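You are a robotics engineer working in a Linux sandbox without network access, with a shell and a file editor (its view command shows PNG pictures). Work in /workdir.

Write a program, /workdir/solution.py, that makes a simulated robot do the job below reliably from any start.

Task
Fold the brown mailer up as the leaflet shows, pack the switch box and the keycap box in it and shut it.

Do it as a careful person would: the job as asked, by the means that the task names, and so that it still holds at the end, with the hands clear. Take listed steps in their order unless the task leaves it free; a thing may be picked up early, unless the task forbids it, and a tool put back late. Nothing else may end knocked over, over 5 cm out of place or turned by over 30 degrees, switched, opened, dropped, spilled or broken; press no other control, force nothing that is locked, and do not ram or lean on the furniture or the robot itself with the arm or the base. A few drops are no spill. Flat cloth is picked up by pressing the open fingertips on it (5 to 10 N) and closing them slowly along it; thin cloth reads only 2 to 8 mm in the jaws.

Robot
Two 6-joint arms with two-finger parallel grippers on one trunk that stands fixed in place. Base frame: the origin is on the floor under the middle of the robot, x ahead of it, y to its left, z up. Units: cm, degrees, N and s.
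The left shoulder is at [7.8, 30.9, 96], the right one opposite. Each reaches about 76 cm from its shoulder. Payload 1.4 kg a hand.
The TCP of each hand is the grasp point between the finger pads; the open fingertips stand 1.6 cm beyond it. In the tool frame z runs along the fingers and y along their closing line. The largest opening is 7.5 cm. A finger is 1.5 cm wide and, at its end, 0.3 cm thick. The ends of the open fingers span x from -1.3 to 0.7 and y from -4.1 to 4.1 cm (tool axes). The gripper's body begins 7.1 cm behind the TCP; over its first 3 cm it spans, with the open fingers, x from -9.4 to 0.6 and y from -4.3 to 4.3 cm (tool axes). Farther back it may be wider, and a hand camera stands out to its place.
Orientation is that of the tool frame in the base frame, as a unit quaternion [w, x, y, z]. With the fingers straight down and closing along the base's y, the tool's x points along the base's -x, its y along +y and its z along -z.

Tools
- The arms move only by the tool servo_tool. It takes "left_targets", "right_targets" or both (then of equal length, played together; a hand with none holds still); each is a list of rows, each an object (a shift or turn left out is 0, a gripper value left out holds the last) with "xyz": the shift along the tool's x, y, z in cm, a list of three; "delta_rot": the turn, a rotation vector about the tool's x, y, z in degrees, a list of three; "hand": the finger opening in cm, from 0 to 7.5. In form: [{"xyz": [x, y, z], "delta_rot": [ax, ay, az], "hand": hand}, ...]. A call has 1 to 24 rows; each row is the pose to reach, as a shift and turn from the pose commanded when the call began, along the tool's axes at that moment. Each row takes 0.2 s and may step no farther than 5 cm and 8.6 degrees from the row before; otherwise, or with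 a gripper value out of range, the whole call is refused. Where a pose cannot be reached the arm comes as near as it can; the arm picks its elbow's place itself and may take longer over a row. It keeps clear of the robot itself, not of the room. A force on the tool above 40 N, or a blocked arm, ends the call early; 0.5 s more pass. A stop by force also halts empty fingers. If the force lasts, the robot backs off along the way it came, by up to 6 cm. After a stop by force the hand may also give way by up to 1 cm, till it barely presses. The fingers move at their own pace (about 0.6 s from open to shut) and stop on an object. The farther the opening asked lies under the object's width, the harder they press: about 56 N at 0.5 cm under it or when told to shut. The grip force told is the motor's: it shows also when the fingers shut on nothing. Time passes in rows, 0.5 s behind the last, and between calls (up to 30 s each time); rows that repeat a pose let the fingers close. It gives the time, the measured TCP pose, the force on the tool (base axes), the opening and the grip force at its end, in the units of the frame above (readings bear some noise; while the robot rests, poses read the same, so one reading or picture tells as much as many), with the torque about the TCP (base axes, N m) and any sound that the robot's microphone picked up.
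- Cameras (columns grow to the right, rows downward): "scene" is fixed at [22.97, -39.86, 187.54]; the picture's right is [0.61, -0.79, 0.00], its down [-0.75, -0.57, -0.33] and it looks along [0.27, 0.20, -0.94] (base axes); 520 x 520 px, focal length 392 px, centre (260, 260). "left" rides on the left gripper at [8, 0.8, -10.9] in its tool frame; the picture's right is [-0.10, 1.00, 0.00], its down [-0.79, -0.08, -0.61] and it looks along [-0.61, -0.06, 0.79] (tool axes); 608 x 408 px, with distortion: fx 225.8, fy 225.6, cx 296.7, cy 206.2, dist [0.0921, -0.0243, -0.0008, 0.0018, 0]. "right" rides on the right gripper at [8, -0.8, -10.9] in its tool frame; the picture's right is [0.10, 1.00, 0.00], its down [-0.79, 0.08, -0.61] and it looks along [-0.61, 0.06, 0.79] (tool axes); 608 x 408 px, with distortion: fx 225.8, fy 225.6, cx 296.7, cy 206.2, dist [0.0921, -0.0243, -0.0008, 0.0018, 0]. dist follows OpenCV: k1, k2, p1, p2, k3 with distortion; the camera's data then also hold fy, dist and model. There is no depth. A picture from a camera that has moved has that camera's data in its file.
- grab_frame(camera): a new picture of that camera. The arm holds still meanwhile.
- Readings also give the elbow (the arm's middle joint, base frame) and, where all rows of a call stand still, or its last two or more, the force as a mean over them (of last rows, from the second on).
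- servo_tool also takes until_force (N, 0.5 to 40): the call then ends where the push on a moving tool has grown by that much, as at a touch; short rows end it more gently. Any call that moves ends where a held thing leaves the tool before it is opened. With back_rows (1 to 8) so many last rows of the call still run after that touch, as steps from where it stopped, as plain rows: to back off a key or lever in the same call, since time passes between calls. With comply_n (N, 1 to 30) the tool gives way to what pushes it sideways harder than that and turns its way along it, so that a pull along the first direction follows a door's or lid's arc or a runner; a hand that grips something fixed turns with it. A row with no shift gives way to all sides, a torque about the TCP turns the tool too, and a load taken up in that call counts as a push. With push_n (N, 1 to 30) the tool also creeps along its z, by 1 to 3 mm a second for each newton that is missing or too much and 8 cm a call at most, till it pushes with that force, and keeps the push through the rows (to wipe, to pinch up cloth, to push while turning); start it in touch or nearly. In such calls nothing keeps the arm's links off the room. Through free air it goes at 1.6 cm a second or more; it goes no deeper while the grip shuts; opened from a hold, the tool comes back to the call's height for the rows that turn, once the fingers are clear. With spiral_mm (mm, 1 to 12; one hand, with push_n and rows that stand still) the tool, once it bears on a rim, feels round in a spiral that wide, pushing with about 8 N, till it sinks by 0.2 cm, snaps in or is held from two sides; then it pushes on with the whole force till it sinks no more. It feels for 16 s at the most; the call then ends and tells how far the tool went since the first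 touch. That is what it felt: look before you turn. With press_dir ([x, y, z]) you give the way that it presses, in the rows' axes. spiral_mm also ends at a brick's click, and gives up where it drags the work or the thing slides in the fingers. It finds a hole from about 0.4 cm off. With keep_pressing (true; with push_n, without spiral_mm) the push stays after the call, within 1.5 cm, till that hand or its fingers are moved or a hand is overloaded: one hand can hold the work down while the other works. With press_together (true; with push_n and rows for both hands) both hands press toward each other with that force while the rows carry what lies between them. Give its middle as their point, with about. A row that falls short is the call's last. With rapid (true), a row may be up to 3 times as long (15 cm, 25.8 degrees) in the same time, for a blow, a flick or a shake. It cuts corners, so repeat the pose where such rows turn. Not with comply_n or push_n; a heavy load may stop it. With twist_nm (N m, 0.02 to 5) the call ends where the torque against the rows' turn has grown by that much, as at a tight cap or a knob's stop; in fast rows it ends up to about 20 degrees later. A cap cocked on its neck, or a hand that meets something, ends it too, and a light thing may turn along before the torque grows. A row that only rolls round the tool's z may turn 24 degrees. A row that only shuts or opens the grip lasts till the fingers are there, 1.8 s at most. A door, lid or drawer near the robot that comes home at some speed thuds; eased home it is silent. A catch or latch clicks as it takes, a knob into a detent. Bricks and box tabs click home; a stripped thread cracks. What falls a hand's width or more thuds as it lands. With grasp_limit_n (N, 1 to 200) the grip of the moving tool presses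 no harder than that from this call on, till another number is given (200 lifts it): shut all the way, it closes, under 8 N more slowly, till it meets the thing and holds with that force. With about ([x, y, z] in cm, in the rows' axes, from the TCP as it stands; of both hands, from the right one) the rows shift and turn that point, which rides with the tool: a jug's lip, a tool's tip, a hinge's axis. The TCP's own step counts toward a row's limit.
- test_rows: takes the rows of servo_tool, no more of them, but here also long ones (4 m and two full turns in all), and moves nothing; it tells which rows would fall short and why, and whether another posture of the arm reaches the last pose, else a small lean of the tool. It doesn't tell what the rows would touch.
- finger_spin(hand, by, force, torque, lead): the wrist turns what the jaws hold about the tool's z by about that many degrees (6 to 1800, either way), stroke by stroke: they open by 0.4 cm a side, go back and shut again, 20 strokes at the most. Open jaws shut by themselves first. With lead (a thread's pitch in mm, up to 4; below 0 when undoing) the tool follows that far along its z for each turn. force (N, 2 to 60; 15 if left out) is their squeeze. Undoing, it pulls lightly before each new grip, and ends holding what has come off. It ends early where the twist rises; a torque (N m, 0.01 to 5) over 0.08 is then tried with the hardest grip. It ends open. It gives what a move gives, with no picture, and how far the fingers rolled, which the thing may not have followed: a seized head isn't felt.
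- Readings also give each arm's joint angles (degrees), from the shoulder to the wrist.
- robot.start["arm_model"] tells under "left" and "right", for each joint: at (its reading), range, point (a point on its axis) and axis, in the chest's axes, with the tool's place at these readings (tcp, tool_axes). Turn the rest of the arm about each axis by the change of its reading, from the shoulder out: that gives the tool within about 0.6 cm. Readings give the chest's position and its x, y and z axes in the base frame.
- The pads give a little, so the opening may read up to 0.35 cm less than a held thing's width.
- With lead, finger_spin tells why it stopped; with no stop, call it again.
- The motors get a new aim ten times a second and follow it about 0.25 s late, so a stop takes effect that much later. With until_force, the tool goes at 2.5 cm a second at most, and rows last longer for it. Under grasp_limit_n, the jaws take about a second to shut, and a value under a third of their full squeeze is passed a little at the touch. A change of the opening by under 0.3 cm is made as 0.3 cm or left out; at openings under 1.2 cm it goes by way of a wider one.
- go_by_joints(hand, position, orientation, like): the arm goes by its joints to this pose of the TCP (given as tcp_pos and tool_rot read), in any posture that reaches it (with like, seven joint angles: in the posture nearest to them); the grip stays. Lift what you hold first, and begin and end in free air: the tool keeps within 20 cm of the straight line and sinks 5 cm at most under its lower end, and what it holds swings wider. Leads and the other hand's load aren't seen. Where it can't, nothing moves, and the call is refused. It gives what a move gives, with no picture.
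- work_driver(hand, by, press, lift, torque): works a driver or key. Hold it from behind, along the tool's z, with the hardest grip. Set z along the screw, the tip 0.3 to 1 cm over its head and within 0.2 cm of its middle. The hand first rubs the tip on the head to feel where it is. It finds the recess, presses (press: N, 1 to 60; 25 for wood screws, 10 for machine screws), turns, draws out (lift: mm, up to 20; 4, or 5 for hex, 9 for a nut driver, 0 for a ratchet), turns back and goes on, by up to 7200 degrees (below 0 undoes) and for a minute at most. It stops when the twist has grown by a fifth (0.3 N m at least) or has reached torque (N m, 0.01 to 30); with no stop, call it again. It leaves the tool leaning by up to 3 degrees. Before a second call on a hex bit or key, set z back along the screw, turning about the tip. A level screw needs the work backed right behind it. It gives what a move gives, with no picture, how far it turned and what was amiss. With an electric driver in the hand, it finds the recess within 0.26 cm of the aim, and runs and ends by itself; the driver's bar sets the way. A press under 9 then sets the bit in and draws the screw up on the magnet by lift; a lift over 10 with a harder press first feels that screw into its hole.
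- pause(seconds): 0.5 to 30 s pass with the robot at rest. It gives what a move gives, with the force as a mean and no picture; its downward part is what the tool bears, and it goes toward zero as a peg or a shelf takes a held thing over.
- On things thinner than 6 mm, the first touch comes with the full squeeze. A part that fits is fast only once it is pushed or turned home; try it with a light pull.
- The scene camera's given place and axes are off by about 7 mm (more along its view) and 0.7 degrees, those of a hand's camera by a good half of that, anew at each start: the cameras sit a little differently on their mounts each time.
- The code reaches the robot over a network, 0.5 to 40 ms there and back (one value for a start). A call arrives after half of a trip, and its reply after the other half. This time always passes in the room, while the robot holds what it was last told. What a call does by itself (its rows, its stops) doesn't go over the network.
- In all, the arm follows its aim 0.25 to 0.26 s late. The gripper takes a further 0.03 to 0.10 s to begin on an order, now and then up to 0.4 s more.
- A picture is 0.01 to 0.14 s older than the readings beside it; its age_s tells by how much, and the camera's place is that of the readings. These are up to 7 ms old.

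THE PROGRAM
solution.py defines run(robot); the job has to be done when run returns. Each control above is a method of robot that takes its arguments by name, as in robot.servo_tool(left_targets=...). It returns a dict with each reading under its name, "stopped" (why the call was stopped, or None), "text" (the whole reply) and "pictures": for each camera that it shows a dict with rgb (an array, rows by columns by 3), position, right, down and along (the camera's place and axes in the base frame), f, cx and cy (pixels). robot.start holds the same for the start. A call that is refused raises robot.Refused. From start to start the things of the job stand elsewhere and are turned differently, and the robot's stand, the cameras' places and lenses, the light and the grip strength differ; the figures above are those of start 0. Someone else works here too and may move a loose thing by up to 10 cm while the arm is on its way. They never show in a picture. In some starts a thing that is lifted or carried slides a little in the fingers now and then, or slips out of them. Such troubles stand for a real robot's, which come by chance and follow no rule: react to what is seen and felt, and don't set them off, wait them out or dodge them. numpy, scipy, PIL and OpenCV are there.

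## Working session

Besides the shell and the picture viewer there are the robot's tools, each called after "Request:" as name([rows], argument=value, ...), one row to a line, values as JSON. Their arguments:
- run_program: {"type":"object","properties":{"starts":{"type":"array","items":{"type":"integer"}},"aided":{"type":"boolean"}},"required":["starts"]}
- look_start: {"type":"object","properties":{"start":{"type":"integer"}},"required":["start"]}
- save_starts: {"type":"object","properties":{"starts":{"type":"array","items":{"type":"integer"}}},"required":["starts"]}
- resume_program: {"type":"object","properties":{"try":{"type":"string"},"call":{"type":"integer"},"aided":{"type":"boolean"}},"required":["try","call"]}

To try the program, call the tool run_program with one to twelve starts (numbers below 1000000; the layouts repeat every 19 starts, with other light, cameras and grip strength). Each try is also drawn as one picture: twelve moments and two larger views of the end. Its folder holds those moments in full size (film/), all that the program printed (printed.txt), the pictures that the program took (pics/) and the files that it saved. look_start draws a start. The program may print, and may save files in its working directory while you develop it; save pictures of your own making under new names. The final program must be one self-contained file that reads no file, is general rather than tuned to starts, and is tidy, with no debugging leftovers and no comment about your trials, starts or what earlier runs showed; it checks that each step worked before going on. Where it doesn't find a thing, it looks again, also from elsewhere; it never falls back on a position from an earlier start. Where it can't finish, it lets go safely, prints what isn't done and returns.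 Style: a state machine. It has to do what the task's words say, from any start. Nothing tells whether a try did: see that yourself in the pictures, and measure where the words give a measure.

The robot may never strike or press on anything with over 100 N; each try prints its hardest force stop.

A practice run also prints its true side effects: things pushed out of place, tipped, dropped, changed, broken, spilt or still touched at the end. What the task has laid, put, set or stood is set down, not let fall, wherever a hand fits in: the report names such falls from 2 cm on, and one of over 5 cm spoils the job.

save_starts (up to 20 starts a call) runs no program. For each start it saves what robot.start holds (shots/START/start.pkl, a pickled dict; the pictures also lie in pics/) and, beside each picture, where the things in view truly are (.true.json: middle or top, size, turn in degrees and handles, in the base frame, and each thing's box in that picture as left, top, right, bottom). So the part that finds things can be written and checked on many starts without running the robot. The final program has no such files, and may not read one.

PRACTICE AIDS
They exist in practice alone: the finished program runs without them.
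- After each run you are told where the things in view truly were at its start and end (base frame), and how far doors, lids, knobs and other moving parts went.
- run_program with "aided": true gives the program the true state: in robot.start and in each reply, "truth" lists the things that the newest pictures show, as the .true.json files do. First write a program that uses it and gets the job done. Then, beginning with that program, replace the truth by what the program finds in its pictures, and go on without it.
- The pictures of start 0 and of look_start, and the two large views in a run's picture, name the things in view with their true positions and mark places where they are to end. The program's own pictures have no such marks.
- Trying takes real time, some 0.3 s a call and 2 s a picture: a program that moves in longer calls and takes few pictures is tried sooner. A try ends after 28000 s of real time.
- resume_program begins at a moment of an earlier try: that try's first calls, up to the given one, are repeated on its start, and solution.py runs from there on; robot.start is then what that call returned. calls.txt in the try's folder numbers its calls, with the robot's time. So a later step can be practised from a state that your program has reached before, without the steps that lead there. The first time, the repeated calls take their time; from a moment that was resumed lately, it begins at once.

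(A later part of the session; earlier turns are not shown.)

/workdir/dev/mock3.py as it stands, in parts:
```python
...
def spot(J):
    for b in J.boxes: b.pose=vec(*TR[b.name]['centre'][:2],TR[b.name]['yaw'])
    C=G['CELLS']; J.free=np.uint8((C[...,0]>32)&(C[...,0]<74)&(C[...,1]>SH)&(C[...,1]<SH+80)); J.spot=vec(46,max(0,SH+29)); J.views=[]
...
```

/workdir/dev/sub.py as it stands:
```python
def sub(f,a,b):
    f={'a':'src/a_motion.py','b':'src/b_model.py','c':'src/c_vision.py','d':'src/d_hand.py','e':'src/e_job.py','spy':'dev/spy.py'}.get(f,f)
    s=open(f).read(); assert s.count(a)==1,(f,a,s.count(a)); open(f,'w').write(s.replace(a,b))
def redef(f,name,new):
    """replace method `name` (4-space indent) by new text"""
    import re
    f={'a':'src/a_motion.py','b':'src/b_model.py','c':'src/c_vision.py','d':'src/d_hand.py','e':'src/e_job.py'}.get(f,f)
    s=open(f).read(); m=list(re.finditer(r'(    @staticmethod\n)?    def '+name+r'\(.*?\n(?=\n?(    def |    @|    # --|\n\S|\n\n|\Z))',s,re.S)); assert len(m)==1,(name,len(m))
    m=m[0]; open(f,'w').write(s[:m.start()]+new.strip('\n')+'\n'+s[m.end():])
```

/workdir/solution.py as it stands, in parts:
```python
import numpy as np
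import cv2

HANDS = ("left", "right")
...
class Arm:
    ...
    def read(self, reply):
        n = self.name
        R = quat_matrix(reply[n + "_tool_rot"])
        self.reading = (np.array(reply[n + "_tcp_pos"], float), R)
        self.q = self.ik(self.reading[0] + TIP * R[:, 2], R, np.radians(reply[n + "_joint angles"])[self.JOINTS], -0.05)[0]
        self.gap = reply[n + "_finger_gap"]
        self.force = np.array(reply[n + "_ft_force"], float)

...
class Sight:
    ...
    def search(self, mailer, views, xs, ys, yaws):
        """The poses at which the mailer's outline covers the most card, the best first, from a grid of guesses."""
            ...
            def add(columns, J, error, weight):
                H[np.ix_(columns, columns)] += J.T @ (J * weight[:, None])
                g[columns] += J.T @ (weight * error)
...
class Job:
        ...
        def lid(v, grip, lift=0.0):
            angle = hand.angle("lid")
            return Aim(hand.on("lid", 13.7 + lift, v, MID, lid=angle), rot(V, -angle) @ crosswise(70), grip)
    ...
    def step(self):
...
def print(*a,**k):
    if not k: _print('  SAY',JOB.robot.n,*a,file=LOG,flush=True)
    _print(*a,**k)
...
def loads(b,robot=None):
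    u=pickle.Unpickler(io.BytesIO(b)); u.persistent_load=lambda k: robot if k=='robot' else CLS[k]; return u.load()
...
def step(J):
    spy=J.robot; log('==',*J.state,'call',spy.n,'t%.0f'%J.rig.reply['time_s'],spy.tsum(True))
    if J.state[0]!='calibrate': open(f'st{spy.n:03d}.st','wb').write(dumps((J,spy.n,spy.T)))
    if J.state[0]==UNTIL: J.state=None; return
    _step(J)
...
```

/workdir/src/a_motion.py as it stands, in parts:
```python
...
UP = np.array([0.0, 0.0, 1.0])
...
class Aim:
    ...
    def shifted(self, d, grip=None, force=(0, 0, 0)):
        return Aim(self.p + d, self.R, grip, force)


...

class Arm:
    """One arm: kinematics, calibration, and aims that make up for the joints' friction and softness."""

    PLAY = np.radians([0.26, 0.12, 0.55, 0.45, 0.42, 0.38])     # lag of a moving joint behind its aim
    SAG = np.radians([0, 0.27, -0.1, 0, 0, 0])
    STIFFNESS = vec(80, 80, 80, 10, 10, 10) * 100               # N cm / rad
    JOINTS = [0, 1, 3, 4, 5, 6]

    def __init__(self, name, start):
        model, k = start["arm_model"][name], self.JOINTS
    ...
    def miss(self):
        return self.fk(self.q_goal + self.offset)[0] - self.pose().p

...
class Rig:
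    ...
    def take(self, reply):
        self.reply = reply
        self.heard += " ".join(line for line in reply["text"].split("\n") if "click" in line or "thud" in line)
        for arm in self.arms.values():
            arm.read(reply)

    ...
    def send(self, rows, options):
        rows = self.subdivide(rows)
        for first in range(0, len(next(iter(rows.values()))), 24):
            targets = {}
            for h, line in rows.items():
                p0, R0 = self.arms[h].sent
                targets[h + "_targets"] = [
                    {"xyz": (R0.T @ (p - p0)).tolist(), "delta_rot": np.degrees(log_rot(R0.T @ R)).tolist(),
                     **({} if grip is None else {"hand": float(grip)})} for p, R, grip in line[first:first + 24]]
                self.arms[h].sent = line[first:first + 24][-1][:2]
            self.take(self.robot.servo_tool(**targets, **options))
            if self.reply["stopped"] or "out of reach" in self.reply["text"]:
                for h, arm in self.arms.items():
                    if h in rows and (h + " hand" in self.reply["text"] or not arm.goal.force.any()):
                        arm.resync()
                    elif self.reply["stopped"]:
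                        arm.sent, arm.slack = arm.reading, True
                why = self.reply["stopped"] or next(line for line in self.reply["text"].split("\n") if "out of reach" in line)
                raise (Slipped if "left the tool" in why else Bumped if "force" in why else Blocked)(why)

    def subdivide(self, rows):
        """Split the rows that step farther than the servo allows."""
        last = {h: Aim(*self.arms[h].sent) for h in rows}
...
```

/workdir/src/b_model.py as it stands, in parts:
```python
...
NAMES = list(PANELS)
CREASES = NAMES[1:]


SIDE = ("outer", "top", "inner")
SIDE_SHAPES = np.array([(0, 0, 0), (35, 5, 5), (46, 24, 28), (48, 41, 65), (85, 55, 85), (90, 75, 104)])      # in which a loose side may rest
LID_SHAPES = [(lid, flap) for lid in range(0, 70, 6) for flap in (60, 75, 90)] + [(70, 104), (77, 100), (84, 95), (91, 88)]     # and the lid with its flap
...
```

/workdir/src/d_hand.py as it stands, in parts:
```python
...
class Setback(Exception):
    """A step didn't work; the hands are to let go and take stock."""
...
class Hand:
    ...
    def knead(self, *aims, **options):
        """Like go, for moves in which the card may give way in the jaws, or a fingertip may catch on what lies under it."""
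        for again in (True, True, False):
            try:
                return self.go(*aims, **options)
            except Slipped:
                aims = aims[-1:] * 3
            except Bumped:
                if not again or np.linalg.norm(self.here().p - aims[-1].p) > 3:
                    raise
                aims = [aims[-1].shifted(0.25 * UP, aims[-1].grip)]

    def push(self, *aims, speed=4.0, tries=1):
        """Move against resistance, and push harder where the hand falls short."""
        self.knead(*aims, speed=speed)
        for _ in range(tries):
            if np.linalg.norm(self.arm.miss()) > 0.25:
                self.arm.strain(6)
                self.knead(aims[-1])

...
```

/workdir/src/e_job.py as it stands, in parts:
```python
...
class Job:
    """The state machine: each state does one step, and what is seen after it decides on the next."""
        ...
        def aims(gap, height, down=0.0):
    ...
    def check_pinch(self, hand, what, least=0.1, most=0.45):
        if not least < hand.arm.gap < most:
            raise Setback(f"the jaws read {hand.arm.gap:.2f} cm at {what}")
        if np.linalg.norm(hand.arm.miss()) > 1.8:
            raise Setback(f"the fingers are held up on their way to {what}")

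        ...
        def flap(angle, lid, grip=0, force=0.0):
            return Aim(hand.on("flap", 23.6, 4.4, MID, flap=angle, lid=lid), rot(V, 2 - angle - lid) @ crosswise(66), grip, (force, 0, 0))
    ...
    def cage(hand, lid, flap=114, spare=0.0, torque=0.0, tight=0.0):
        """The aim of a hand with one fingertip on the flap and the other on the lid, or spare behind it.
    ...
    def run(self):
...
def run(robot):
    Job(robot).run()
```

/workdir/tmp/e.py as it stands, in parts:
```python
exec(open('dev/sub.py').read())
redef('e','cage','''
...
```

```bash
cd /workdir && dev/tr 130_start115 466 476 | cut -c1-130;  dev/tr 130_start120 381 388 | cut -c1-130; for r in runs/130_*; do echo $(grep "lower_lid" $r/trace.txt | grep -o " T=[0-9]*\| L=[0-9]*" | tr -d '\n' | sed 's/=//g') "|" $(grep lower_lid $r/trace.txt | tail -1 | grep -o " e([^)]*)" | head -1) $(grep -c lower_lid $r/trace.txt); done
```

```text
467 look:935 grab M49.0,1.2,-43
468 turn:1515 r(-5.2,5.2,7.2) e(0,0,-0.1) g2.55 
469 turn:1517 r(-5.2,2.9,3.4) e(-0.1,-0.1,0) g0.24 M49.2,1.3,-44
470 carry:1292 r(-4.9,2.8,3.4) e(0.2,-0.2,0.1) g0.24 M46.4,5.6,-1 t1
471 carry:1292 r(-5.0,2.8,3.4) e(0.1,-0.2,0.1) g0.24 M46.3,5.7,0
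472 carry:1292 r(-5.0,2.8,3.4) e(0.1,-0.2,0) g0.24 
473 carry:1292 r(-5.0,2.8,3.3) e(0.2,-0.2,0) g0.24 
474 let_go:974 r(-4.9,2.8,3.4) e(0.2,-4.9,-8.8) g2.53 
475 let_go:974 r(-6.1,9.0,11.3) e(-1.1,1.4,-0.9) g4.84 
476 withdraw:1803 r(-6.1,8.9,19.1) e(-1.0,1.3,-0.9) g4.84 
381 turn:1515 r(-5.1,5.2,7.3) e(0.1,0.1,0) g2.60 M48.7,-3.2,-42
382 turn:1517 r(-5.1,2.8,3.5) e(0,-0.2,0.2) g0.25 M48.7,-3.2,-43
383 carry:1292 r(-4.9,2.9,3.5) e(0.2,-0.1,0.1) g0.25 M46.2,0.9,0
384 carry:1292 r(-5.1,2.8,3.5) e(0.1,-0.2,0.1) g0.25 
385 carry:1292 r(-4.9,2.9,3.4) e(0.2,-0.1,0.1) g0.25 
386 carry:1292 r(-5.0,2.8,3.4) e(0.1,-0.2,0.1) g0.25 
387 let_go:974 r(-5.0,2.8,3.5) e(0.2,-4.9,-8.7) g2.55 
388 let_go:974 r(-5.9,8.4,11.4) e(-0.9,0.9,-0.9) g4.85 
L12 L19 L32 T116 L40 L42 L68 T114 | e(-0.1,0.1,-0.3) 10
L12 T116 L19 L21 L28 L30 L39 T112 L73 | e(-0.3,0.1,-0.7) 11
T110 L13 L19 T114 L29 T116 L38 L40 T114 L68 | e(-0.1,0.0,-0.3) 11
L12 T113 L20 L29 T116 L38 T108 L70 | e(-0.1,0.0,-0.5) 11
L11 T114 T116 L19 L27 L34 L38 T108 L75 T106 | e(-0.4,0.3,-0.7) 11
T110 L12 T114 L20 T116 L28 L36 T109 L72 | e(-0.2,0.0,-0.7) 11
L13 L20 L27 L35 L37 T108 L71 T105 | e(-0.4,0.2,-0.5) 11
T114 L13 L19 L24 L32 T116 L40 T109 L71 T107 | e(-0.1,0.2,-0.3) 11
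L13 L20 L28 L38 T109 L73 T107 | e(-0.2,0.2,-0.5) 12
L13 L20 L28 L30 L40 L42 T112 L72 | e(-0.1,0.1,-0.5) 10
```

```bash
cd /workdir && sed -n '/def turn/,/def over(/p' src/e_job.py; grep "call 47[0-9]" runs/130_start115/log.txt | cut -c1-260;  dev/tr 130_start121 76 82 | cut -c1-130; sed -n '/def peel/,/def check_pinch/p' src/e_job.py; cat > tmp/q.py <<'E'
import os,sys,glob,builtins
src=open('/workdir/solution.py').read(); os.chdir('/workdir/tmp'); G={'__name__':'sol'}; exec(src,G); globals().update({k:v for k,v in G.items() if k[0]!='_'}); print=builtins.print
def ld(f): return loads(open(f,'rb').read(),object.__new__(type('Spy',(Spy,),{'__getattr__':lambda s,k:(_ for _ in ()).throw(AttributeError(k))})))[0]
for f in ('130_start115/st474.st','130_start120/st387.st'):
    J=ld('/workdir/runs/'+f); a=J.right.arm
    print(J.rig.reply['right_joint angles'],J.rig.reply['right_elbow'],J.rig.reply['right_tcp_pos'],J.rig.reply['left_tcp_pos'])
E
python3 tmp/q.py
```

```text
    def turn(self, yaw):
        """Bring the folded mailer to its spot and a heading by its front wall; each hand works the headings of its own side."""
        def pose(yaw):
            return vec(*self.spot, yaw) + (2.5 * abs(yaw) / TURN, 4 * yaw / TURN, 0)       # turned, it lies farther from the table's edge
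        grip, clear = self.front_grip(90, r=3.2), Aim((-9, 12, 16), crosswise(28), 2.6)
        for _ in range(2):
            now = self.mailer.pose[2]
            if np.abs((self.mailer.pose - pose(yaw)) / (3, 3, 7)).max() < 1:
                return
            hand = self.left if (now if abs(now) > 15 else yaw + now) > 0 else self.right
            self.park(self.other(hand))
            self.approach(hand, clear, backed(grip.shifted(0, 2.6), 9))
            hand.go(backed(grip.shifted(0, 2.6), 4.5), settle=True)
            hand.holding = True
            hand.go(grip.shifted(0), *gripping(grip, 0), speed=7)
            self.check_pinch(hand, "the front wall")
            self.carry(hand, pose(yaw * (hand.sign * yaw > 0)), grip)
            self.leave(hand)
            hand.go(clear)

    @staticmethod
    def over(box, u, v, z, tilt):
  call 474 ["right hand out of reach, approached as far as the arm can: row 1 (row 1: the arm can't take that pose from this posture; short by 0.0 cm and 3.0 degre"]
== recover call 474 t755 M46.3,5.7,0 B=90 be-=89 F=90 fe+=90 fe-=90 i+=92 i-=92 o-=90
76 look:935 grab M47.4,1.3,-6
77 take_ear:1242 l(-7.2,13.5,2.3) e(0.2,-0.1,0.2) g3.36 
78 take_ear:1242 l(-7.5,13.6,2.0) e(-0.1,0,-0.1) g3.36 
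79 take_ear:1243 l(-7.5,11.9,2.0) e(-0.1,1.9,0.1) g3.36 M47.5,1.4,-6
80 take_ear:1243 l(-7.2,10,2.2) e(0.2,0,0) g3.36 r(-3.3,4.2,0.3) e(-0.3,0.2,-0.2) g00 M47.4,1.3,-6 fe+=28
81 lift_front:1261 l(-7.2,10.4,2.0) e(0.2,0.2,0.4) g0.21 fe+=42
82 lift_front:1263 l(-4.4,10.6,2.6) e(0.3,0.4,-0.2) g0.21 F=67
    def peel(self, hand, wall, top):
        """Bend an ear up off the table by pressing a fingertip against its end and lifting."""
        u = 7.3 if wall == "back" else -7.3

        def edge(angle, out=0.0, z=0.0, inward=0.0, lift=0.0, down=0.0):
            c, s = polar(angle)
            p = (u, 8.5 + (4.8 + out) * c + MID * s, MID + (4.8 + out) * s - MID * c + z)
            return by_finger(p, slant(8, 5), 4.5, 1, (0, -inward * c - lift * s, lift * c - inward * s - down))
        self.approach(hand, edge(0, 1, 9))
        hand.go(edge(0, 0.8, 1.2), settle=True)
        hand.go(edge(0, 0.8), edge(0, 0.8, down=1.5), speed=2)
        hand.go(edge(0, inward=1, down=1.5), edge(0, inward=4, down=1.5), speed=1.5)
        hand.go(*(edge(angle, inward=4, lift=min(angle / 15, 1.2)) for angle in (0, 5, 10, 20, 30, 40, 50, top)), speed=4)
        hand.go(edge(top), edge(top, 2, 2), speed=8)
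        hand.expect(14, **{wall + "_ear": 24})

    def take_ear(self, hand, wall, u, R, top):
        """Get a finger under an ear, which is peeled up first if it lies flat."""
        under = by_finger((u, 11.2, 0.75), R, 3.3, 1)
        for _ in range(3):
            if hand.angle(wall + "_ear") < 17:
                self.peel(hand, wall, top)
            self.approach(hand, under.shifted(vec(0, 4, 6), 3.3))
            if hand.angle(wall + "_ear") >= 17:
                hand.go(under.shifted(vec(0, 3.5, 0.2)), settle=True)
                hand.knead(under, speed=4)
                return
        raise Setback(f"the {wall} ear stays flat")

    def check_pinch(self, hand, what, least=0.1, most=0.45):
[38.7, 43.6, 0.0, 89.9, 26.3, 68.0, -48.4] [21.81, -17.39, 115.08] [41.21, 2.31, 79.04] [33.01, 35.22, 97.59]
[33.4, 38.3, 0.0, 98.7, 24.8, 64.8, -52.7] [21.32, -19.88, 116.71] [40.92, -2.27, 79.3] [32.34, 35.68, 97.33]
```

```bash
cd /workdir && grep -H "out of reach" runs/1[0-3]*/log.txt runs/09*/log.txt | grep SAY | sed 's/approached as far as the arm can//; s/runs.//; s/log.txt//' | cut -c1-190 | tail -12; tail -n +472 runs/130_start115/calls.txt | head -4 | cut -c1-400
```

```text
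107_start33/:  SAY 286 fold_side: right hand out of reach, : row 1 (row 1: the arm can't take that pose from this posture; short by 0.0 cm and 3.0 degrees)
107_start33/:  SAY 307 fold_side: right hand out of reach, : row 1 (row 1: the arm can't take that pose from this posture; short by 0.0 cm and 4.0 degrees)
130_start115/:  SAY 474 bend_flap: right hand out of reach, : row 1 (row 1: the arm can't take that pose from this posture; short by 0.0 cm and 3.0 degrees)
130_start120/:  SAY 387 bend_flap: right hand out of reach, : row 1 (row 1: the arm can't take that pose from this posture; short by 0.0 cm and 3.0 degrees)
095_start8/:  SAY 350 recover: left hand out of reach, : row 2 (row 2: joint 3 at its end (1 is at the shoulder); short by 1.3 cm and 1.0 degrees)
095_start8/:  SAY 379 recover: left hand out of reach, : row 5 (row 5: the arm can't take that pose from this posture; short by 0.3 cm and 0.0 degrees)
095_start8/:  SAY 392 recover: left hand out of reach, : row 1 (row 1: joint 4 at its end (1 is at the shoulder); short by 3.0 cm and 5.0 degrees)
095_start8/:  SAY 411 pack: left hand out of reach, : row 6 (row 6: the arm is stretched; short by 0.4 cm and 1.0 degrees)
472 753.1 s servo_tool
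473 753.9 s servo_tool
474 755.2 s servo_tool
475 757.3 s servo_tool
```

```bash
cd /workdir && cat > tmp/ed.py <<'E'
exec(open('dev/sub.py').read())
sub('e','hand.arm.miss()) > 1.8:','hand.arm.miss()) > 3:')
sub('a','''class Arm:
''','''class Short(Blocked):
    """A move ended at a pose that the arm couldn't quite take."""


class Arm:
''')
sub('a','''                why = self.reply["stopped"] or next(line for line in self.reply["text"].split("\\n") if "out of reach" in line)
                raise (Slipped if "left the tool" in why else Bumped if "force" in why else Blocked)(why)''',
'''                why = self.reply["stopped"]
                if not why:
                    raise Short(next(line for line in self.reply["text"].split("\\n") if "out of reach" in line))
                raise (Slipped if "left the tool" in why else Bumped if "force" in why else Blocked)(why)''')
sub('d','''                aims = [aims[-1].shifted(0.25 * UP, aims[-1].grip)]
''','''                aims = [aims[-1].shifted(0.25 * UP, aims[-1].grip)]
            except Short:
                if not again:
                    raise
''')
E
python3 tmp/ed.py; grep -n '"stopped"\]\|stopped' dev/mock3.py | head -3; grep -n "== bend_flap" runs/130_start120/log.txt | head -1 | cut -c1-60; grep -h "out of reach" runs/130_start120/log.txt | head -1 | cut -c1-60; sed -n '/def push_ear/,/def over(/p' src/e_job.py | head -175
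```

```text
77:== bend_flap call 376 t616 M48.7,-3.2,-42 B=90 be-=89 F=9
  call 387 ["right hand out of reach, approached as far as t
    def push_ear(self, hand, wall):
        """Push an ear in, far past square, so that it springs back to about square."""
        name, sign = wall + "_ear", 1 if wall == "back" else -1
        inward, forward = {"back": ((54, 54, 53, 44, 21, 8), (17, 22, 29, 37, 44, 50)),
                           "front": ((10, 10, 20, 25, 30, 30), (42, 40, 35, 30, 25, 18))}[wall]

        def behind(angle, force=0.0):
            R = slant(*(np.interp(angle, np.arange(0, 151, 30), turns) for turns in (inward, forward)))
            c, s = polar(angle)
            return Aim(hand.on(name, 7.75 * sign, 11.9, -0.5, **{name: angle}), R, 0, (-sign * force * c, -force * s, 0))
        self.approach(hand, behind(min(hand.angle(name), 60) - 25).shifted(vec(0, 5, 7), 0))
        first = min(hand.angle(name), 60) - 25
        hand.go(behind(first).shifted(vec(0, 3, 3)), behind(first), speed=10)
        hand.go(*(behind(angle, np.clip(angle / 50, 0, 2.5)) for angle in np.linspace(first, 155, 12)[1:]), speed=4)
        self.robot.pause(seconds=8)
        hand.go(behind(135, 1), *map(behind, (120, 100, 80)), speed=8)
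        hand.go(backed(behind(80), 8))
        hand.expect(20, **{name: 85})
        hand.expect(8, back=75)

    def steady(self, holder, down=0.0):
        """Have a hand hold the front wall, with the mailer square on its spot; gives that hand's aim.

        The wall leans out a little, so that the side walls' tops pass its edge.
        """
        hold = self.front_grip(86.5, down=down, aside=True)
        if not holder.holding:
            self.park(self.other(holder))
            self.hold_front(holder, aside=True)
            holder.go(hold.shifted(0))
            holder.expect(3, front=88)
            self.carry(holder, (*self.spot, 0), hold.shifted(0))
        holder.go(hold)
        return hold

    def fold_ears(self, index):
        """Fold in both ears of one side."""
        hand = self.hands[index]
        self.leave(hand)
        self.steady(self.other(hand), 2)
        for wall in ("back", "front"):
            if hand.angle(wall + "_ear") < EAR_IN:
                self.push_ear(hand, wall)
        self.approach(hand, Aim((-2, 15, 12), slant(25, 20), 5))

    def right_back(self, hand):
        """Push the lid till the back wall is upright."""
        def behind(angle, out=0.0):
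            R = slant(62, 30)
            return Aim(vec(5.15, 7.3 + out, MID) + rot(V, -angle) @ vec(18.8, 0, -MID) + 3 * R[:, 2] - 0.65 * R[:, 0], R, 0)
        first = min(hand.angle("back") + 0.7 * hand.angle("lid"), 80) - 10
        hand.go(behind(first + 20, 10), behind(first, 7))
        hand.go(behind(first), behind(85), behind(102), speed=8)
        hand.go(behind(80), behind(80, 7), speed=10)
        hand.expect(5, back=85, lid=2)

    def roll_side(self, hand, holder, loose, hold):
        """Raise a side panel, and roll it over the ears and down inside."""
        def outside(angle):
            bend = max(angle - 90, 0)
            top = min(0.8 * bend, 88)
            r = np.interp(angle, [90, 130, 190, 227, 247], [3.8, 3.2, 2.8, 3.2, 4])
            off = np.interp(angle, [0, 40, 150, 180, 230], [0.8, 0.45, 0.35, 0.1, 0])
            R = slant(np.interp(angle, [0, 40, 90, 180, 220], [45, 44, 30, 5, 0]), np.interp(angle, [0, 40, 90, 130], [5, 12, 30, 38]))
            force = np.interp(angle, [0, 20, 90, 105, 200, 247], [0, 1.2, 1.5, 2.8, 3.2, 2.5])
            return by_finger(hand.on("inner", 0.3, 15.32 + r, -off, outer=angle - bend, top=top, inner=bend - top), R,
                             np.interp(angle, [135, 175, 215, 247], [0, 7, 7, 4]), -1, force * vec(0, -polar(angle)[1], polar(angle)[0]))
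        pivot, tilt, under = vec(0, 21, 0), rot(U, -8), Aim((0, 23.3, 1.3), slant(44, 5), 0)
        holder.go(Aim(tilt @ (hold.p - pivot) + pivot, tilt @ hold.R, 0), speed=5, settle=True)
        hand.go(under.shifted(2 * UP), settle=True)
        hand.knead(under, under.shifted(-4.1 * V), speed=4)
        holder.go(loose.shifted(0), loose, speed=4)
        hand.go(*map(outside, (15, 30, 45, 60, 75, 90)), speed=5)
        holder.go(hold, speed=4)
        hand.go(*map(outside, (110, 130, 150, 165, 180, 195, 210, 227, 237, 247)), speed=4)

    def gather_side(self, hand):
        """Close a side that has been rolled and has sprung open: one finger rights its wall, the other folds it in."""
        def pad(outer, r, inward, gap, force=0.0, down=0.0, off=0.0):
            c, s = polar(outer)
            return by_finger(hand.on("outer", 0, 8.85 + r, -off, outer=outer), slant(inward, 36), gap, 1, (0, -force * s, force * c - down))
        outer = np.clip(hand.angle("outer"), 35, 90)
        near = pad(outer, 4, 48, 7.5, off=0.9)
        hand.go(backed(near, 9), backed(near, 4), settle=True)
        hand.go(near, *(pad(angle, 4, 44, 7.5, 2) for angle in np.linspace(outer, 90, 4)), speed=5)
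        hand.go(pad(90, 4, 25, 4.6, 2), pad(90, 3.6, 12, 3.9, 1, 2.5), pad(90, 2.8, 0, 2.8, 0, 2), speed=3)

    def latch(self, hand):
        """Squeeze the double wall and draw it down till its tab clicks into the floor."""
        def astride(z, grip, down=0.0):
            return Aim((0.8, 8.5, z), slant(0, 38), grip, -down * UP)
        for grip in (1.05, 1.0, 1.05, 1.0):
            hand.knead(*gripping(astride(2.6, 2), 2, 3), *gripping(astride(2.6, grip), grip, 5))
            hand.knead(astride(0.8, None, 5), speed=2)
            hand.knead(*gripping(astride(1.4, 2.5), 2.5, 3))
            if "click" in self.rig.heard:
                hand.holding = True
                return
        hand.knead(astride(1.4, 3), astride(7.8, 3), speed=6)
        hand.go(astride(11, 3), Aim((-2, 18, 14), slant(30, 15), 0))

    @staticmethod
    def note_side(hand, latched):
        hand.latched = latched
        if latched:
            hand.expect(0, outer=90, top=80, inner=99, front_ear=89.5, back_ear=89.5, front=89.5, back=89.5)
        else:
            hand.expect(8, top=41, inner=65)
            hand.expect(30, outer=48)

    def fold_side(self, index):
        """Lock a side wall over its ears, while the other hand holds the front wall or the wall that is locked."""
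        hand = self.hands[index]
        holder = self.other(hand)
        hand.seated = holder.seated = False
        self.leave(hand)
        if holder.latched:
            loose = hold = Aim((0.7, 8.55, 1), slant(0, 36), 0, -2 * UP)
            if not holder.holding:
                self.park(hand)
                self.hold_side(holder)
            if holder.arm.gap > 1.2 or holder.here().p[2] > 2:
                holder.knead(*gripping(holder.here().shifted(0), 2, 3), hold.shifted(0.3 * UP), speed=4)
                holder.knead(*gripping(hold, 0, 5))
            self.check_pinch(holder, "the side wall", 0.6, 1.2)
        else:
            loose, hold = self.front_grip(82, down=5, aside=True), self.steady(holder, 5)
            self.right_back(hand)
        self.approach(hand, BESIDE)
        self.rig.heard = ""
        try:
            if hand.angle("top") + hand.angle("inner") < 65:
                self.roll_side(hand, holder, loose, hold)
            else:
                self.gather_side(hand)
            self.latch(hand)
        finally:
            self.note_side(hand, "click" in self.rig.heard)
        if not hand.latched:
            self.approach(hand, BESIDE)
        elif holder.latched:
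            self.leave(hand)
            self.leave(holder)
            self.park(*self.hands)

    def seat_side(self, index):
        """Press on the top of a side wall that stands closed, so that its tab goes all the way into the floor."""
        hand = self.hands[index]

        def atop(z, down=0.0):
            return Aim((-0.7, 8.15, z), crosswise(3), 0, -down * UP)
        above = atop(14).shifted(vec(-3, 3, 0), 0)
        self.leave(self.other(hand))
        self.park(self.other(hand))
        self.approach(hand, above)
        hand.go(atop(7.5), settle=True)
        hand.knead(atop(6.3), atop(6.2, 12), speed=2)
        hand.knead(atop(6.4), atop(8), speed=4)
        hand.latched = False
        hand.expect(8, top=80, inner=99)
        hand.expect(30, outer=90)
        self.approach(hand, above, BESIDE)
        hand.seated = hand.side_closed()
        self.note_side(hand, hand.seated)

    # ------------------------------------------------------------ packing

    def turn(self, yaw):
        """Bring the folded mailer to its spot and a heading by its front wall; each hand works the headings of its own side."""
        def pose(yaw):
            return vec(*self.spot, yaw) + (2.5 * abs(yaw) / TURN, 4 * yaw / TURN, 0)       # turned, it lies farther from the table's edge
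        grip, clear = self.front_grip(90, r=3.2), Aim((-9, 12, 16), crosswise(28), 2.6)
        for _ in range(2):
            now = self.mailer.pose[2]
            if np.abs((self.mailer.pose - pose(yaw)) / (3, 3, 7)).max() < 1:
```

```bash
cd /workdir && dev/mk 0 set_flap runs/130_start120/st376.st
```

```text
(no output)
```

Request:
resume_program(try="130_start120", call=376, aided=true)

```text
start 120: the program ran to its end; ended at 685 s after 32 calls; force stops 0; side effects: none; picture: runs/131_start120/film.png
truly, at the start (base frame, cm): brown mailer middle [44.2, 7.6, 74.1], turned -142.0 degrees; switch box middle [38.7, 27.8, 74.8], turned 11.0 degrees; brown mailer inside top [44.5, 7.3, 74.3], turned -142.0 degrees; keycap box middle [39.7, -25.6, 74.8], turned -6.0 degrees; brown mailer right inner wall middle [29.8, -3.5, 74.1], turned to -0.0 degrees (shut 90.0, open 0.0); brown mailer right wall top middle [32.3, -1.6, 74.1], turned to -0.0 degrees (shut 90.0, open 0.0); brown mailer right outer wall middle [34.9, 0.4, 74.1], turned to -0.0 degrees (shut 90.0, open 0.0); brown mailer right back ear middle [40.5, -5.2, 74.1], turned to 0.0 degrees (shut 90.0, open 0.0); brown mailer right front ear middle [30.9, 7.3, 74.1], turned to -0.0 degrees (shut 90.0, open 0.0); brown mailer front wall middle [39.3, 13.9, 74.1], turned to 0.0 degrees (shut 90.0, open 0.0); brown mailer right lid wing middle [46.2, -11.1, 74.1], turned to 0.0 degrees (shut 90.0, open 0.0); brown mailer back wall middle [49.1, 1.2, 74.1], turned to -0.0 degrees (shut 90.0, open 0.0); brown mailer left front ear middle [47.9, 20.4, 74.1], turned to -0.0 degrees (shut 90.0, open 0.0); brown mailer lid middle [53.9, -5.1, 74.1], turned to -0.0 degrees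 (shut 90.0, open 0.0); brown mailer left outer wall middle [53.5, 14.7, 74.1], turned to -0.0 degrees (shut 90.0, open 0.0); brown mailer left wall top middle [56.1, 16.7, 74.1], turned to -0.0 degrees (shut 90.0, open 0.0)
truly, at the end (base frame, cm): brown mailer middle [46.6, 1.0, 74.1], turned -89.0 degrees; switch box middle [46.8, 1.3, 75.1], turned -87.0 degrees; brown mailer inside top [47.0, 1.0, 74.3], turned -89.0 degrees; keycap box middle [46.5, 1.1, 76.8], turned 91.0 degrees; folded teal t-shirt middle [51.4, -47.6, 76.9], turned -89.0 degrees; folded black t-shirt middle [53.1, -47.1, 74.9], turned -91.0 degrees; brown mailer left lid wing middle [51.8, 10.9, 85.0], turned to -9.5 degrees (shut 90.0, open 0.0); brown mailer right lid wing middle [51.8, -8.7, 85.0], turned to 0.4 degrees (shut 90.0, open 0.0); brown mailer left wall top middle [46.4, 9.5, 80.0], turned to 87.6 degrees (shut 90.0, open 0.0); brown mailer right wall top middle [46.8, -7.5, 80.0], turned to 87.0 degrees (shut 90.0, open 0.0); brown mailer left outer wall middle [46.4, 9.8, 77.1], turned to 89.5 degrees (shut 90.0, open 0.0); brown mailer right outer wall middle [46.8, -7.9, 77.1], turned to 89.5 degrees (shut 90.0, open 0.0); brown mailer left inner wall middle [46.4, 9.1, 77.2], turned to 91.7 degrees (shut 90.0, open 0.0); brown mailer right inner wall middle [46.8, -7.2, 77.2], turned to 92.2 degrees (shut 90.0, open 0.0); brown mailer tuck flap middle [49.6, 1.1, 91.5], turned to 49.4 degrees (shut 90.0, open 0.0); brown mailer front wall middle [41.4, 0.9, 77.0], turned to 89.9 degrees (shut 90.0, open 0.0)
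truly, parts that move: brown mailer right inner wall turns from 90 (shut) to 0 (open) degrees: -0 at the start, -0 to 108.1 on the way, 92.2 at the end; brown mailer right wall top turns from 90 (shut) to 0 (open) degrees: -0 at the start, -0.1 to 87.5 on the way, 87 at the end; brown mailer right outer wall turns from 90 (shut) to 0 (open) degrees: -0 at the start, -0 to 90 on the way, 89.5 at the end; brown mailer right back ear turns from 90 (shut) to 0 (open) degrees: 0 at the start, -24.2 to 141.6 on the way, 89.4 at the end; brown mailer right front ear turns from 90 (shut) to 0 (open) degrees: -0 at the start, -13.1 to 145.3 on the way, 89.4 at the end; brown mailer front wall turns from 90 (shut) to 0 (open) degrees: 0 at the start, 0 to 142.7 on the way, 89.9 at the end; brown mailer right lid wing turns from 90 (shut) to 0 (open) degrees: 0 at the start, 0 to 1.2 on the way, 0.4 at the end; brown mailer back wall turns from 90 (shut) to 0 (open) degrees: -0 at the start, -0.1 to 145.2 on the way, 90 at the end
Not done: the mailer isn't shut
```

```bash
cd /workdir && r=$(ls -d runs/131_*); grep -v "^  look" $r/log.txt | cut -c1-150 | head; sed -n 8,16p $r/trace.txt | cut -c1-110; sed -n '/def over(/,/def hold_side/p' src/e_job.py
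```

```text
== bend_flap call 376 t616 M48.7,-3.2,-42 B=90 be-=89 F=90 fe-=89 i-=92 o-=90 t+=88 t-=87
== set_flap call 403 t673 M46.7,0.9,0 t1 B=90 be+=89 T=50 F=90 fe+=89 i+=92 o+=90 w+=-3
  SAY 408 Not done: the mailer isn't shut
END 408 M46.6,1.0,1 fe+=89 fe-=89 o+=90 w+=-10 swi 46.8,1.3,75.1 key 46.5,1.1,76.8
384 carry:1301   r(-5.0,2.9,3.5) e(0.2,-0.1,0.1) g0.25 M46.2,0.9,0
385 carry:1301   r(-5.0,2.9,3.5) e(0.2,-0.1,0.2) g0.25 M46.2,0.9,0
386 carry:1301   r(-5.0,2.9,3.5) e(0.2,-0.1,0.1) g0.25 M46.2,0.9,0
387 let_go:983   r(-5.0,7.6,12.3) e(0.1,-0.1,0.1) g2.55 M46.2,0.9,0
388 turn:1530   r(-8.9,12.0,16.0) e(0.1,-0.0,-0.0) g2.55 M46.2,0.9,0
389 park:976   r(-13.0,35.0,21.9) e(-0.0,0.0,-0.1) g7.47 M46.2,0.9,0 w+=-17
390 approach:968   l(5.4,19.0,11.6) e(-0.1,0.0,-0.1) g4.99 M46.2,0.9,0 be+=89 o+=90
391 approach:969 go_b  M46.2,0.9,0
392 look:944 grab  M46.2,0.9,0
    def over(box, u, v, z, tilt):
        """The aim of a hand that holds a box along the mailer's length, with the box's bottom at z."""
        return Aim((u, v, z + 0.85), rot(V, -tilt) @ crosswise(box.lean))

    def way_in(self, box, hand):
        """Aims in the base frame that take a box from over its place to the mailer's side, round the lid and its wing."""
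        start, end = hand.local(self.box_grip(box, box.pose, 7)), self.over(box, -5, 15, 8, 15)
        way = [start]
        if start.p[0] > 0:
            for share in np.linspace(0.2, 1, 5):
                aim = start.toward(self.over(box, min(start.p[0], 5.5), 23.7, 7, 15), share)
                lid = vec(5.5, np.clip(aim.p[1], -12.7, 12.7), aim.p[2])
                way.append(aim.shifted(unit(aim.p - lid) * max(11 - np.linalg.norm(aim.p - lid), 0)))
        return [hand.world(aim) for aim in way + [end]]

    def check_packed(self, box, hand, felt=False):
        """Look into the mailer, and note whether the box lies there; felt tells that the hand has set it down there."""
        box.base, box.packed = TABLE + self.filled(), felt
        self.approach(hand, self.over(box, -2, 4, 11, 15).shifted(0, 7.5))
        pose = self.sight.find_box(box, self.views)
        if pose is not None:
            box.packed = (np.abs(hand.local(self.box_grip(box, pose)).p[:2]) < (3.5, 6)).all()
        hand.go(self.over(box, -6, 14, 13, 15))

    def filled(self):
        return BOARD + Box.HEIGHT * sum(box.packed for box in self.boxes)

    def pack(self, index):
        """Turn the mailer so that the wrist clears its lid, and lay a box in its middle."""
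        box, hand = self.boxes[index], self.hands[index]
        self.turn(hand.sign * TURN)
        self.park(self.other(hand))
        if box.astray:
            hand.go(self.over(box, -6, 14, 13, 15))
            self.check_packed(box, hand)
        if not box.packed:
            box.base = TABLE
            self.pick(box, hand)
            box.astray = True
            hand.travel(*self.way_in(box, hand), speed=14)
            self.approach(hand, self.over(box, -2, 4, 8, 15))
            self.check_box(box, hand)
            hand.go(self.over(box, 0, 0, 7, 8), settle=True)
            self.set_down(box, hand, hand.world(self.over(box, 0, 0, self.filled(), 5)))
            self.check_packed(box, hand, felt=True)

    # ------------------------------------------------------------ the lid

    def hold_side(self, hand):
```

```bash
cd /workdir && cat > dev/final <<'E'
#!/bin/bash
cd /workdir; cat src/[a-z]_*.py > solution.py; python3 -m py_compile solution.py && md5sum solution.py && wc -l solution.py
E
chmod +x dev/final; cat > tmp/ed.py <<'E'
exec(open('dev/sub.py').read())
sub('a','''import numpy as np
import cv2
''','''"""Fold the brown mailer, pack the switch box and the keycap box in it, and shut it.

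A model of the blank, with an angle for each crease, is fitted to the hand cameras' pictures before and after
each step. The state machine in Job picks the next step from that model: front and back walls, ears, side walls,
the two boxes, the lid's flap and wings, and the lid. Units are cm, degrees and N unless a comment says otherwise.
"""
import cv2
import numpy as np
''')
E
python3 tmp/ed.py; dev/final; python3 -m pyflakes solution.py 2>&1 | head; python3 - <<'E'
import re,ast,collections
s=open('/workdir/solution.py').read()
c=collections.Counter(re.findall(r'[A-Za-z_]\w*',s))
names=set()
for n in ast.walk(ast.parse(s)):
    if isinstance(n,(ast.FunctionDef,ast.ClassDef)): names.add(n.name)
    if isinstance(n,ast.Name) and isinstance(n.ctx,ast.Store): names.add(n.id)
    if isinstance(n,ast.Attribute) and isinstance(n.ctx,ast.Store): names.add(n.attr)
    if isinstance(n,ast.arg): names.add(n.arg)
print('once:',[n for n in names if c[n]==1])
print('long:',[(i+1,len(l)) for i,l in enumerate(s.split('\n')) if len(l)>140])
print([l.strip() for l in s.split('\n') if re.search(r'open\(|truth|pickle|start \d|trial run|earlier',l)])
E
grep -n "#" solution.py | grep -v "# ---" | sed 's/  */ /g' | cut -c1-170 | tail -32
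```

```text
4e5469af900ce7b2f991d1decf036281  solution.py
1914 solution.py
python3.13: No module named pyflakes
once: []
long: [(327, 142), (328, 155)]
[]
12:TIP = 1.4 # from the TCP to the fingertips, cm
103: PLAY = np.radians([0.26, 0.12, 0.55, 0.45, 0.42, 0.38]) # lag of a moving joint behind its aim
105: STIFFNESS = vec(80, 80, 80, 10, 10, 10) * 100 # N cm / rad
118: self.offset = np.zeros(6) # true joint angles less the read ones
163: self.sent, self.slack = self.reading, False # slack: a stop of the other arm has voided this one's aim
189: gain = np.interp(self.lead * np.sign(e), [-0.7, 0.5, 0.7], [-0.5, 0, 0.8]) # a joint that turns back overshoots
286:TABLE = 74.0 # height of the table top
287:BOARD = 0.3 # thickness of the card
327:SIDE_SHAPES = np.array([(0, 0, 0), (35, 5, 5), (46, 24, 28), (48, 41, 65), (85, 55, 85), (90, 75, 104)]) # in which a loose side may rest
328:LID_SHAPES = [(lid, flap) for lid in range(0, 70, 6) for flap in (60, 75, 90)] + [(70, 104), (77, 100), (84, 95), (91, 88)] # and the lid with its flap
378: self.doubt = {} # how far off the angle of each crease that has been worked may be
412: self.lean = 22 # how far the fingers that hold it lean along its length
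413: self.astray = False # whether it has been carried off and may lie in the mailer
431:WIDE = (30, 25, 20, 14, 10, 7, 5, 4, 3) # how far edges are sought, in pixels, round by round
469: self.brown = 1.7 * self.red + 2.56 * self.yellow # 0 on the table, 1 on the card
479: self.votes[(ground[..., 0] < 33) & (self.votes > 0)] = 0 # the wooden floor is as brown as the card
596: bulge = MID * (1.4 * side - facing[RIM_PANEL, None] * R[RIM_PANEL, :, 2]) # of a crease seen against the background
627: SPREAD = np.r_[np.radians([1, 1.2, 1.5, 2.5, 2.5, 2.5]), [0.4] * 3, np.radians([0.45] * 3)] # of a calibration
628: SWAY = np.r_[[0.12] * 3, np.radians([0.35] * 3)] # of a camera's pose after it
818: self.latched = False # whether the side wall on this hand's side is locked
819: self.seated = False # whether that wall's top has been pressed since it was last squeezed
820: self.holding = False # whether the hand has stayed on the mailer
821: self.box = None # the box that it has gripped
908:BESIDE = Aim((0, 24, 13), slant(44, 5), 0) # from where a hand sees its side wall
909:WATCH = Aim((-7, 17, 16), lean(-72, 46, -72), 7.5) # from where it sees the lid and the flap edge on
910:EAR_IN = 62 # an ear that is folded in this far gives way to the side wall
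911:AJAR = 20 # a lid that is bent over farther than this bars the way to the side walls
912:TURN = 43 # the mailer's heading while a hand reaches round its walls
913:ANYWHERE = range(34, 69, 7), range(-28, 29, 7), range(-180, 180, 24) # guesses at the mailer's x, y and heading
1521: return vec(*self.spot, yaw) + (2.5 * abs(yaw) / TURN, 4 * yaw / TURN, 0) # turned, it lies farther from the table's edge
```

```bash
cd /workdir && cat > tmp/ed.py <<'E'
exec(open('dev/sub.py').read())
import re
s=open('src/b_model.py').read()
s=re.sub(r'(SIDE_SHAPES = .*?\)) +# in which a loose side may rest\n(LID_SHAPES = .*?\]) +# and the lid with its flap\n',r'# The angles at which a loose side may rest, and the lid with its flap.\n\1\n\2\n',s)
s=s.replace('CREASES = NAMES[1:]\n\n\nSIDE','CREASES = NAMES[1:]\nSIDE')
open('src/b_model.py','w').write(s)
E
python3 tmp/ed.py; grep -n -B2 -A2 "^SIDE_SHAPES" src/b_model.py | cut -c1-140; grep "== shut" runs/130_start113/log.txt runs/130_start116/log.txt | cut -c1-70
cat > dev/xs.py <<'E'

def XP(J):
    low=Job.lower_lid
    def bad(s,hand):
        if abs(J.spot[1])<2:
            low(s,hand)
        else:
            for lid, torque in ((12, 32), (24, 34), (35, 32)):
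                a=s.cage(hand,lid,torque=torque); hand.push(a.shifted(0,None,a.force),speed=3)
        Job.lower_lid=low
        raise Setback("injected")
    Job.lower_lid=bad
    J.run()
E
dev/mk 0 "" $(for r in 113 116; do echo runs/130_start$r/st$(grep "== shut" runs/130_start$r/log.txt | awk '{print $4}').st; done | paste -sd,) dev/xs.py
```

```text
43-SIDE = ("outer", "top", "inner")
44-# The angles at which a loose side may rest, and the lid with its flap.
45:SIDE_SHAPES = np.array([(0, 0, 0), (35, 5, 5), (46, 24, 28), (48, 41, 65), (85, 55, 85), (90, 75, 104)])
46-LID_SHAPES = [(lid, flap) for lid in range(0, 70, 6) for flap in (60, 75, 90)] + [(70, 104), (77, 100), (84, 95), (91, 88)]
47-
runs/130_start113/log.txt:== shut call 481 t804 M46.5,-0.1,1 B=91 be-=
runs/130_start116/log.txt:== shut call 448 t769 M44.9,5.9,3 B=90 be-=9
```

Request:
resume_program(try="130_start113", call=481, aided=true)

```text
start 113: the program ran to its end; ended at 869 s after 53 calls; force stops 0; side effects: none; picture: runs/132_start113/film.png
truly, at the start (base frame, cm): brown mailer middle [46.7, -5.1, 74.1], turned -65.0 degrees; switch box middle [43.2, 23.0, 74.8], turned 169.0 degrees; brown mailer inside top [47.1, -5.0, 74.3], turned -65.0 degrees; keycap box middle [44.4, -28.8, 74.8], turned -149.0 degrees; screen spray middle [44.0, 45.6, 79.5], turned -90.0 degrees; air blower middle [43.5, 52.3, 79.8], turned -90.0 degrees; red lens brush middle [43.0, 58.8, 78.8], turned -90.0 degrees; putty pot middle [52.5, 48.3, 76.9], turned -90.0 degrees; lens fluid bottle middle [53.0, 55.3, 77.4], turned -90.0 degrees; cleaning caddy middle [53.3, 52.8, 75.2], turned -90.0 degrees; folded teal t-shirt middle [56.4, -52.6, 76.9], turned -89.0 degrees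; folded black t-shirt middle [58.1, -52.1, 74.9], turned -91.0 degrees; brown mailer left inner wall middle [39.2, 11.3, 74.1], turned to -0.0 degrees (shut 90.0, open 0.0); brown mailer right front ear middle [44.1, -18.2, 74.1], turned to -0.0 degrees (shut 90.0, open 0.0); brown mailer left wall top middle [40.5, 8.5, 74.1], turned to -0.0 degrees (shut 90.0, open 0.0)
truly, at the end (base frame, cm): brown mailer middle [43.9, 2.0, 74.1], turned -96.0 degrees; switch box middle [44.2, 1.8, 75.1], turned 85.0 degrees; brown mailer inside top [44.3, 2.0, 74.3], turned -96.0 degrees; keycap box middle [44.1, 1.9, 76.8], turned -95.0 degrees; screen spray middle [44.0, 45.6, 79.5], turned -90.0 degrees; putty pot middle [52.5, 48.3, 76.9], turned -90.0 degrees; brown mailer left lid wing middle [45.0, 9.3, 82.6], turned to 100.6 degrees (shut 90.0, open 0.0); brown mailer left wall top middle [44.9, 10.5, 80.0], turned to 86.0 degrees (shut 90.0, open 0.0); brown mailer left outer wall middle [44.9, 10.8, 77.1], turned to 89.5 degrees (shut 90.0, open 0.0); brown mailer left inner wall middle [44.8, 10.1, 77.2], turned to 93.3 degrees (shut 90.0, open 0.0); brown mailer right lid wing middle [43.4, -5.3, 82.6], turned to 100.4 degrees (shut 90.0, open 0.0); brown mailer right wall top middle [43.0, -6.4, 80.0], turned to 86.2 degrees (shut 90.0, open 0.0); brown mailer tuck flap middle [40.4, 2.4, 86.8], turned to 74.4 degrees (shut 90.0, open 0.0); lens fluid bottle middle [53.0, 55.3, 77.4], turned -90.0 degrees; folded teal t-shirt middle [56.4, -52.6, 76.9], turned -89.0 degrees; brown mailer right outer wall middle [42.9, -6.8, 77.1], turned to 89.5 degrees (shut 90.0, open 0.0)
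truly, parts that move: brown mailer left inner wall turns from 90 (shut) to 0 (open) degrees: -0 at the start, -0 to 110.1 on the way, 93.3 at the end; brown mailer right front ear turns from 90 (shut) to 0 (open) degrees: -0 at the start, -13.8 to 169.1 on the way, 89.5 at the end; brown mailer left wall top turns from 90 (shut) to 0 (open) degrees: -0 at the start, -0 to 87.2 on the way, 86 at the end; brown mailer front wall turns from 90 (shut) to 0 (open) degrees: 0 at the start, 0 to 143 on the way, 89.6 at the end; brown mailer left outer wall turns from 90 (shut) to 0 (open) degrees: -0 at the start, -0 to 90 on the way, 89.5 at the end; brown mailer left front ear turns from 90 (shut) to 0 (open) degrees: -0 at the start, -16 to 168.8 on the way, 89.4 at the end; brown mailer left back ear turns from 90 (shut) to 0 (open) degrees: 0 at the start, -23.2 to 149.8 on the way, 89.5 at the end; brown mailer right outer wall turns from 90 (shut) to 0 (open) degrees: -0 at the start, -0 to 90.4 on the way, 89.5 at the end
shut: injected
Not done: the mailer isn't shut
```

Request:
resume_program(try="130_start116", call=448, aided=true)

```text
start 116: the program ran to its end; ended at 906 s after 103 calls; force stops 0; side effects: none; picture: runs/133_start116/film.png
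truly, at the start (base frame, cm): brown mailer middle [48.2, 6.2, 74.1], turned -62.0 degrees; switch box middle [37.7, 38.3, 74.8], turned -56.0 degrees; brown mailer inside top [48.5, 6.4, 74.3], turned -62.0 degrees; keycap box middle [44.9, -15.7, 74.8], turned 8.0 degrees; screen spray middle [39.0, 60.6, 79.5], turned -90.0 degrees; folded teal t-shirt middle [51.4, -37.6, 76.9], turned -89.0 degrees; folded black t-shirt middle [53.1, -37.1, 74.9], turned -91.0 degrees; air blower middle [38.5, 67.3, 79.8], turned -90.0 degrees; red lens brush middle [38.0, 73.8, 78.8], turned -90.0 degrees; putty pot middle [47.5, 63.3, 76.9], turned -90.0 degrees; swab tube middle [47.0, 75.6, 78.5], turned -90.0 degrees; brown mailer left inner wall middle [39.8, 22.3, 74.1], turned to -0.0 degrees (shut 90.0, open 0.0); cleaning caddy middle [48.3, 67.8, 75.2], turned -90.0 degrees; brown mailer left wall top middle [41.2, 19.5, 74.1], turned to -0.0 degrees (shut 90.0, open 0.0); brown mailer right front ear middle [46.2, -7.0, 74.1], turned to -0.0 degrees (shut 90.0, open 0.0)
truly, at the end (base frame, cm): folded teal t-shirt middle [51.4, -37.6, 76.9], turned -89.0 degrees; folded black t-shirt middle [53.1, -37.1, 74.9], turned -91.0 degrees; brown mailer left wall top middle [43.6, 13.8, 80.0], turned to 86.2 degrees (shut 90.0, open 0.0); brown mailer left outer wall middle [43.6, 14.1, 77.1], turned to 89.5 degrees (shut 90.0, open 0.0); brown mailer left inner wall middle [43.5, 13.4, 77.2], turned to 93.1 degrees (shut 90.0, open 0.0); brown mailer right wall top middle [41.6, -3.1, 80.0], turned to 84.3 degrees (shut 90.0, open 0.0); brown mailer front wall middle [37.4, 6.0, 77.0], turned to 89.2 degrees (shut 90.0, open 0.0); brown mailer lid middle [42.6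, 5.3, 79.7], turned to 91.4 degrees (shut 90.0, open 0.0); brown mailer right outer wall middle [41.5, -3.4, 77.1], turned to 89.5 degrees (shut 90.0, open 0.0); brown mailer right inner wall middle [41.6, -2.7, 77.2], turned to 94.9 degrees (shut 90.0, open 0.0); brown mailer back wall middle [47.6, 4.8, 77.1], turned to 91.2 degrees (shut 90.0, open 0.0)
truly, parts that move: brown mailer left inner wall turns from 90 (shut) to 0 (open) degrees: -0 at the start, -0 to 108.6 on the way, 93.1 at the end; brown mailer left wall top turns from 90 (shut) to 0 (open) degrees: -0 at the start, -0 to 87.2 on the way, 86.2 at the end; brown mailer right front ear turns from 90 (shut) to 0 (open) degrees: -0 at the start, -12.3 to 168.8 on the way, 89.5 at the end; brown mailer left front ear turns from 90 (shut) to 0 (open) degrees: -0 at the start, -14.4 to 168.5 on the way, 89.4 at the end; brown mailer left outer wall turns from 90 (shut) to 0 (open) degrees: -0 at the start, -0 to 90 on the way, 89.5 at the end; brown mailer front wall turns from 90 (shut) to 0 (open) degrees: 0 at the start, 0 to 142.3 on the way, 89.2 at the end; brown mailer left back ear turns from 90 (shut) to 0 (open) degrees: 0 at the start, -23.4 to 148.2 on the way, 89.5 at the end; brown mailer back wall turns from 90 (shut) to 0 (open) degrees: -0 at the start, -0 to 145.1 on the way, 91.2 at the end
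shut: injected
Done: the mailer is folded, packed and shut.
```

```bash
cd /workdir && for r in runs/13[23]_*; do grep -v "^  look\|^  call" $r/log.txt | cut -c1-120 | head -24; done
```

```text
== shut call 481 t804 M46.5,-0.1,1 B=91 be-=90 T=74 F=90 fe-=90 i-=93 o-=90 t+=86 t-=87 w+=101 w-=101
  lid 487 L4/0 T72/0
  lid 492 L3/0 T71/74
  SAY 515 shut: injected
== recover call 515 t840 M44.7,-0.1,-8 B=91 be-=90 T=114 F=90 fe+=90 i-=93 L=70 o-=90 w+=101 w-=100
== inspect call 526 t856 M43.9,2.0,-6 T=74 fe+=89 i+=93 o+=90 w+=101 w-=100
  lid 529 L41/0 T72/74
  SAY 534 Not done: the mailer isn't shut
END 534 M43.9,2.0,-6 T=74 fe+=89 i+=93 o+=90 w+=101 w-=100 swi 44.2,1.8,75.1 key 44.1,1.9,76.8
== shut call 448 t769 M44.9,5.9,3 B=90 be-=90 F=90 fe-=90 i-=94 o+=90 o-=90 t+=86 t-=87 w+=101 w-=100
  lid 454 L3/0 T62/0
  lid 459 L1/0 T67/70
  SAY 476 shut: injected
== recover call 476 t798 M43.2,5.0,-7 B=91 be-=90 T=110 F=90 fe-=89 i-=93 L=33 o-=90 w+=100 w-=100
== inspect call 487 t814 M41.8,5.7,-5 be+=90 T=71 fe+=89 i+=93 L=14 o+=90 w+=100 w-=100
  lid 490 L18/0 T70/71
== shut call 490 t818 M41.8,5.7,-5 be-=90 T=71 fe+=89 fe-=89 i+=93 i-=93 o+=90 o-=90 w+=100 w-=100
  lid 494 L16/14 T70/71
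  lid 503 L8/9 T70/61
  lid 511 L11/10 T62/61
  lid 518 L10/10 T61/61
== inspect call 543 t893 M42.6,5.4,-7 be+=90 be-=90 T=88 F=89 fe+=89 i+=93 L=91 o+=90 o-=90 w+=100
  lid 546 L89/0 T88/0
  SAY 551 Done: the mailer is folded, packed and shut.
END 551 M42.6,5.4,-7 be+=90 T=88 F=89 fe+=89 i+=93 o+=90 w+=100 swi 42.7,5.2,75.1 key 42.4,5.1,76.8
```

```bash
cd /workdir && dev/final && cp solution.py final_v1.py
```

```text
868836d0614eb01c84981fdf39880ec3  solution.py
1913 solution.py
```

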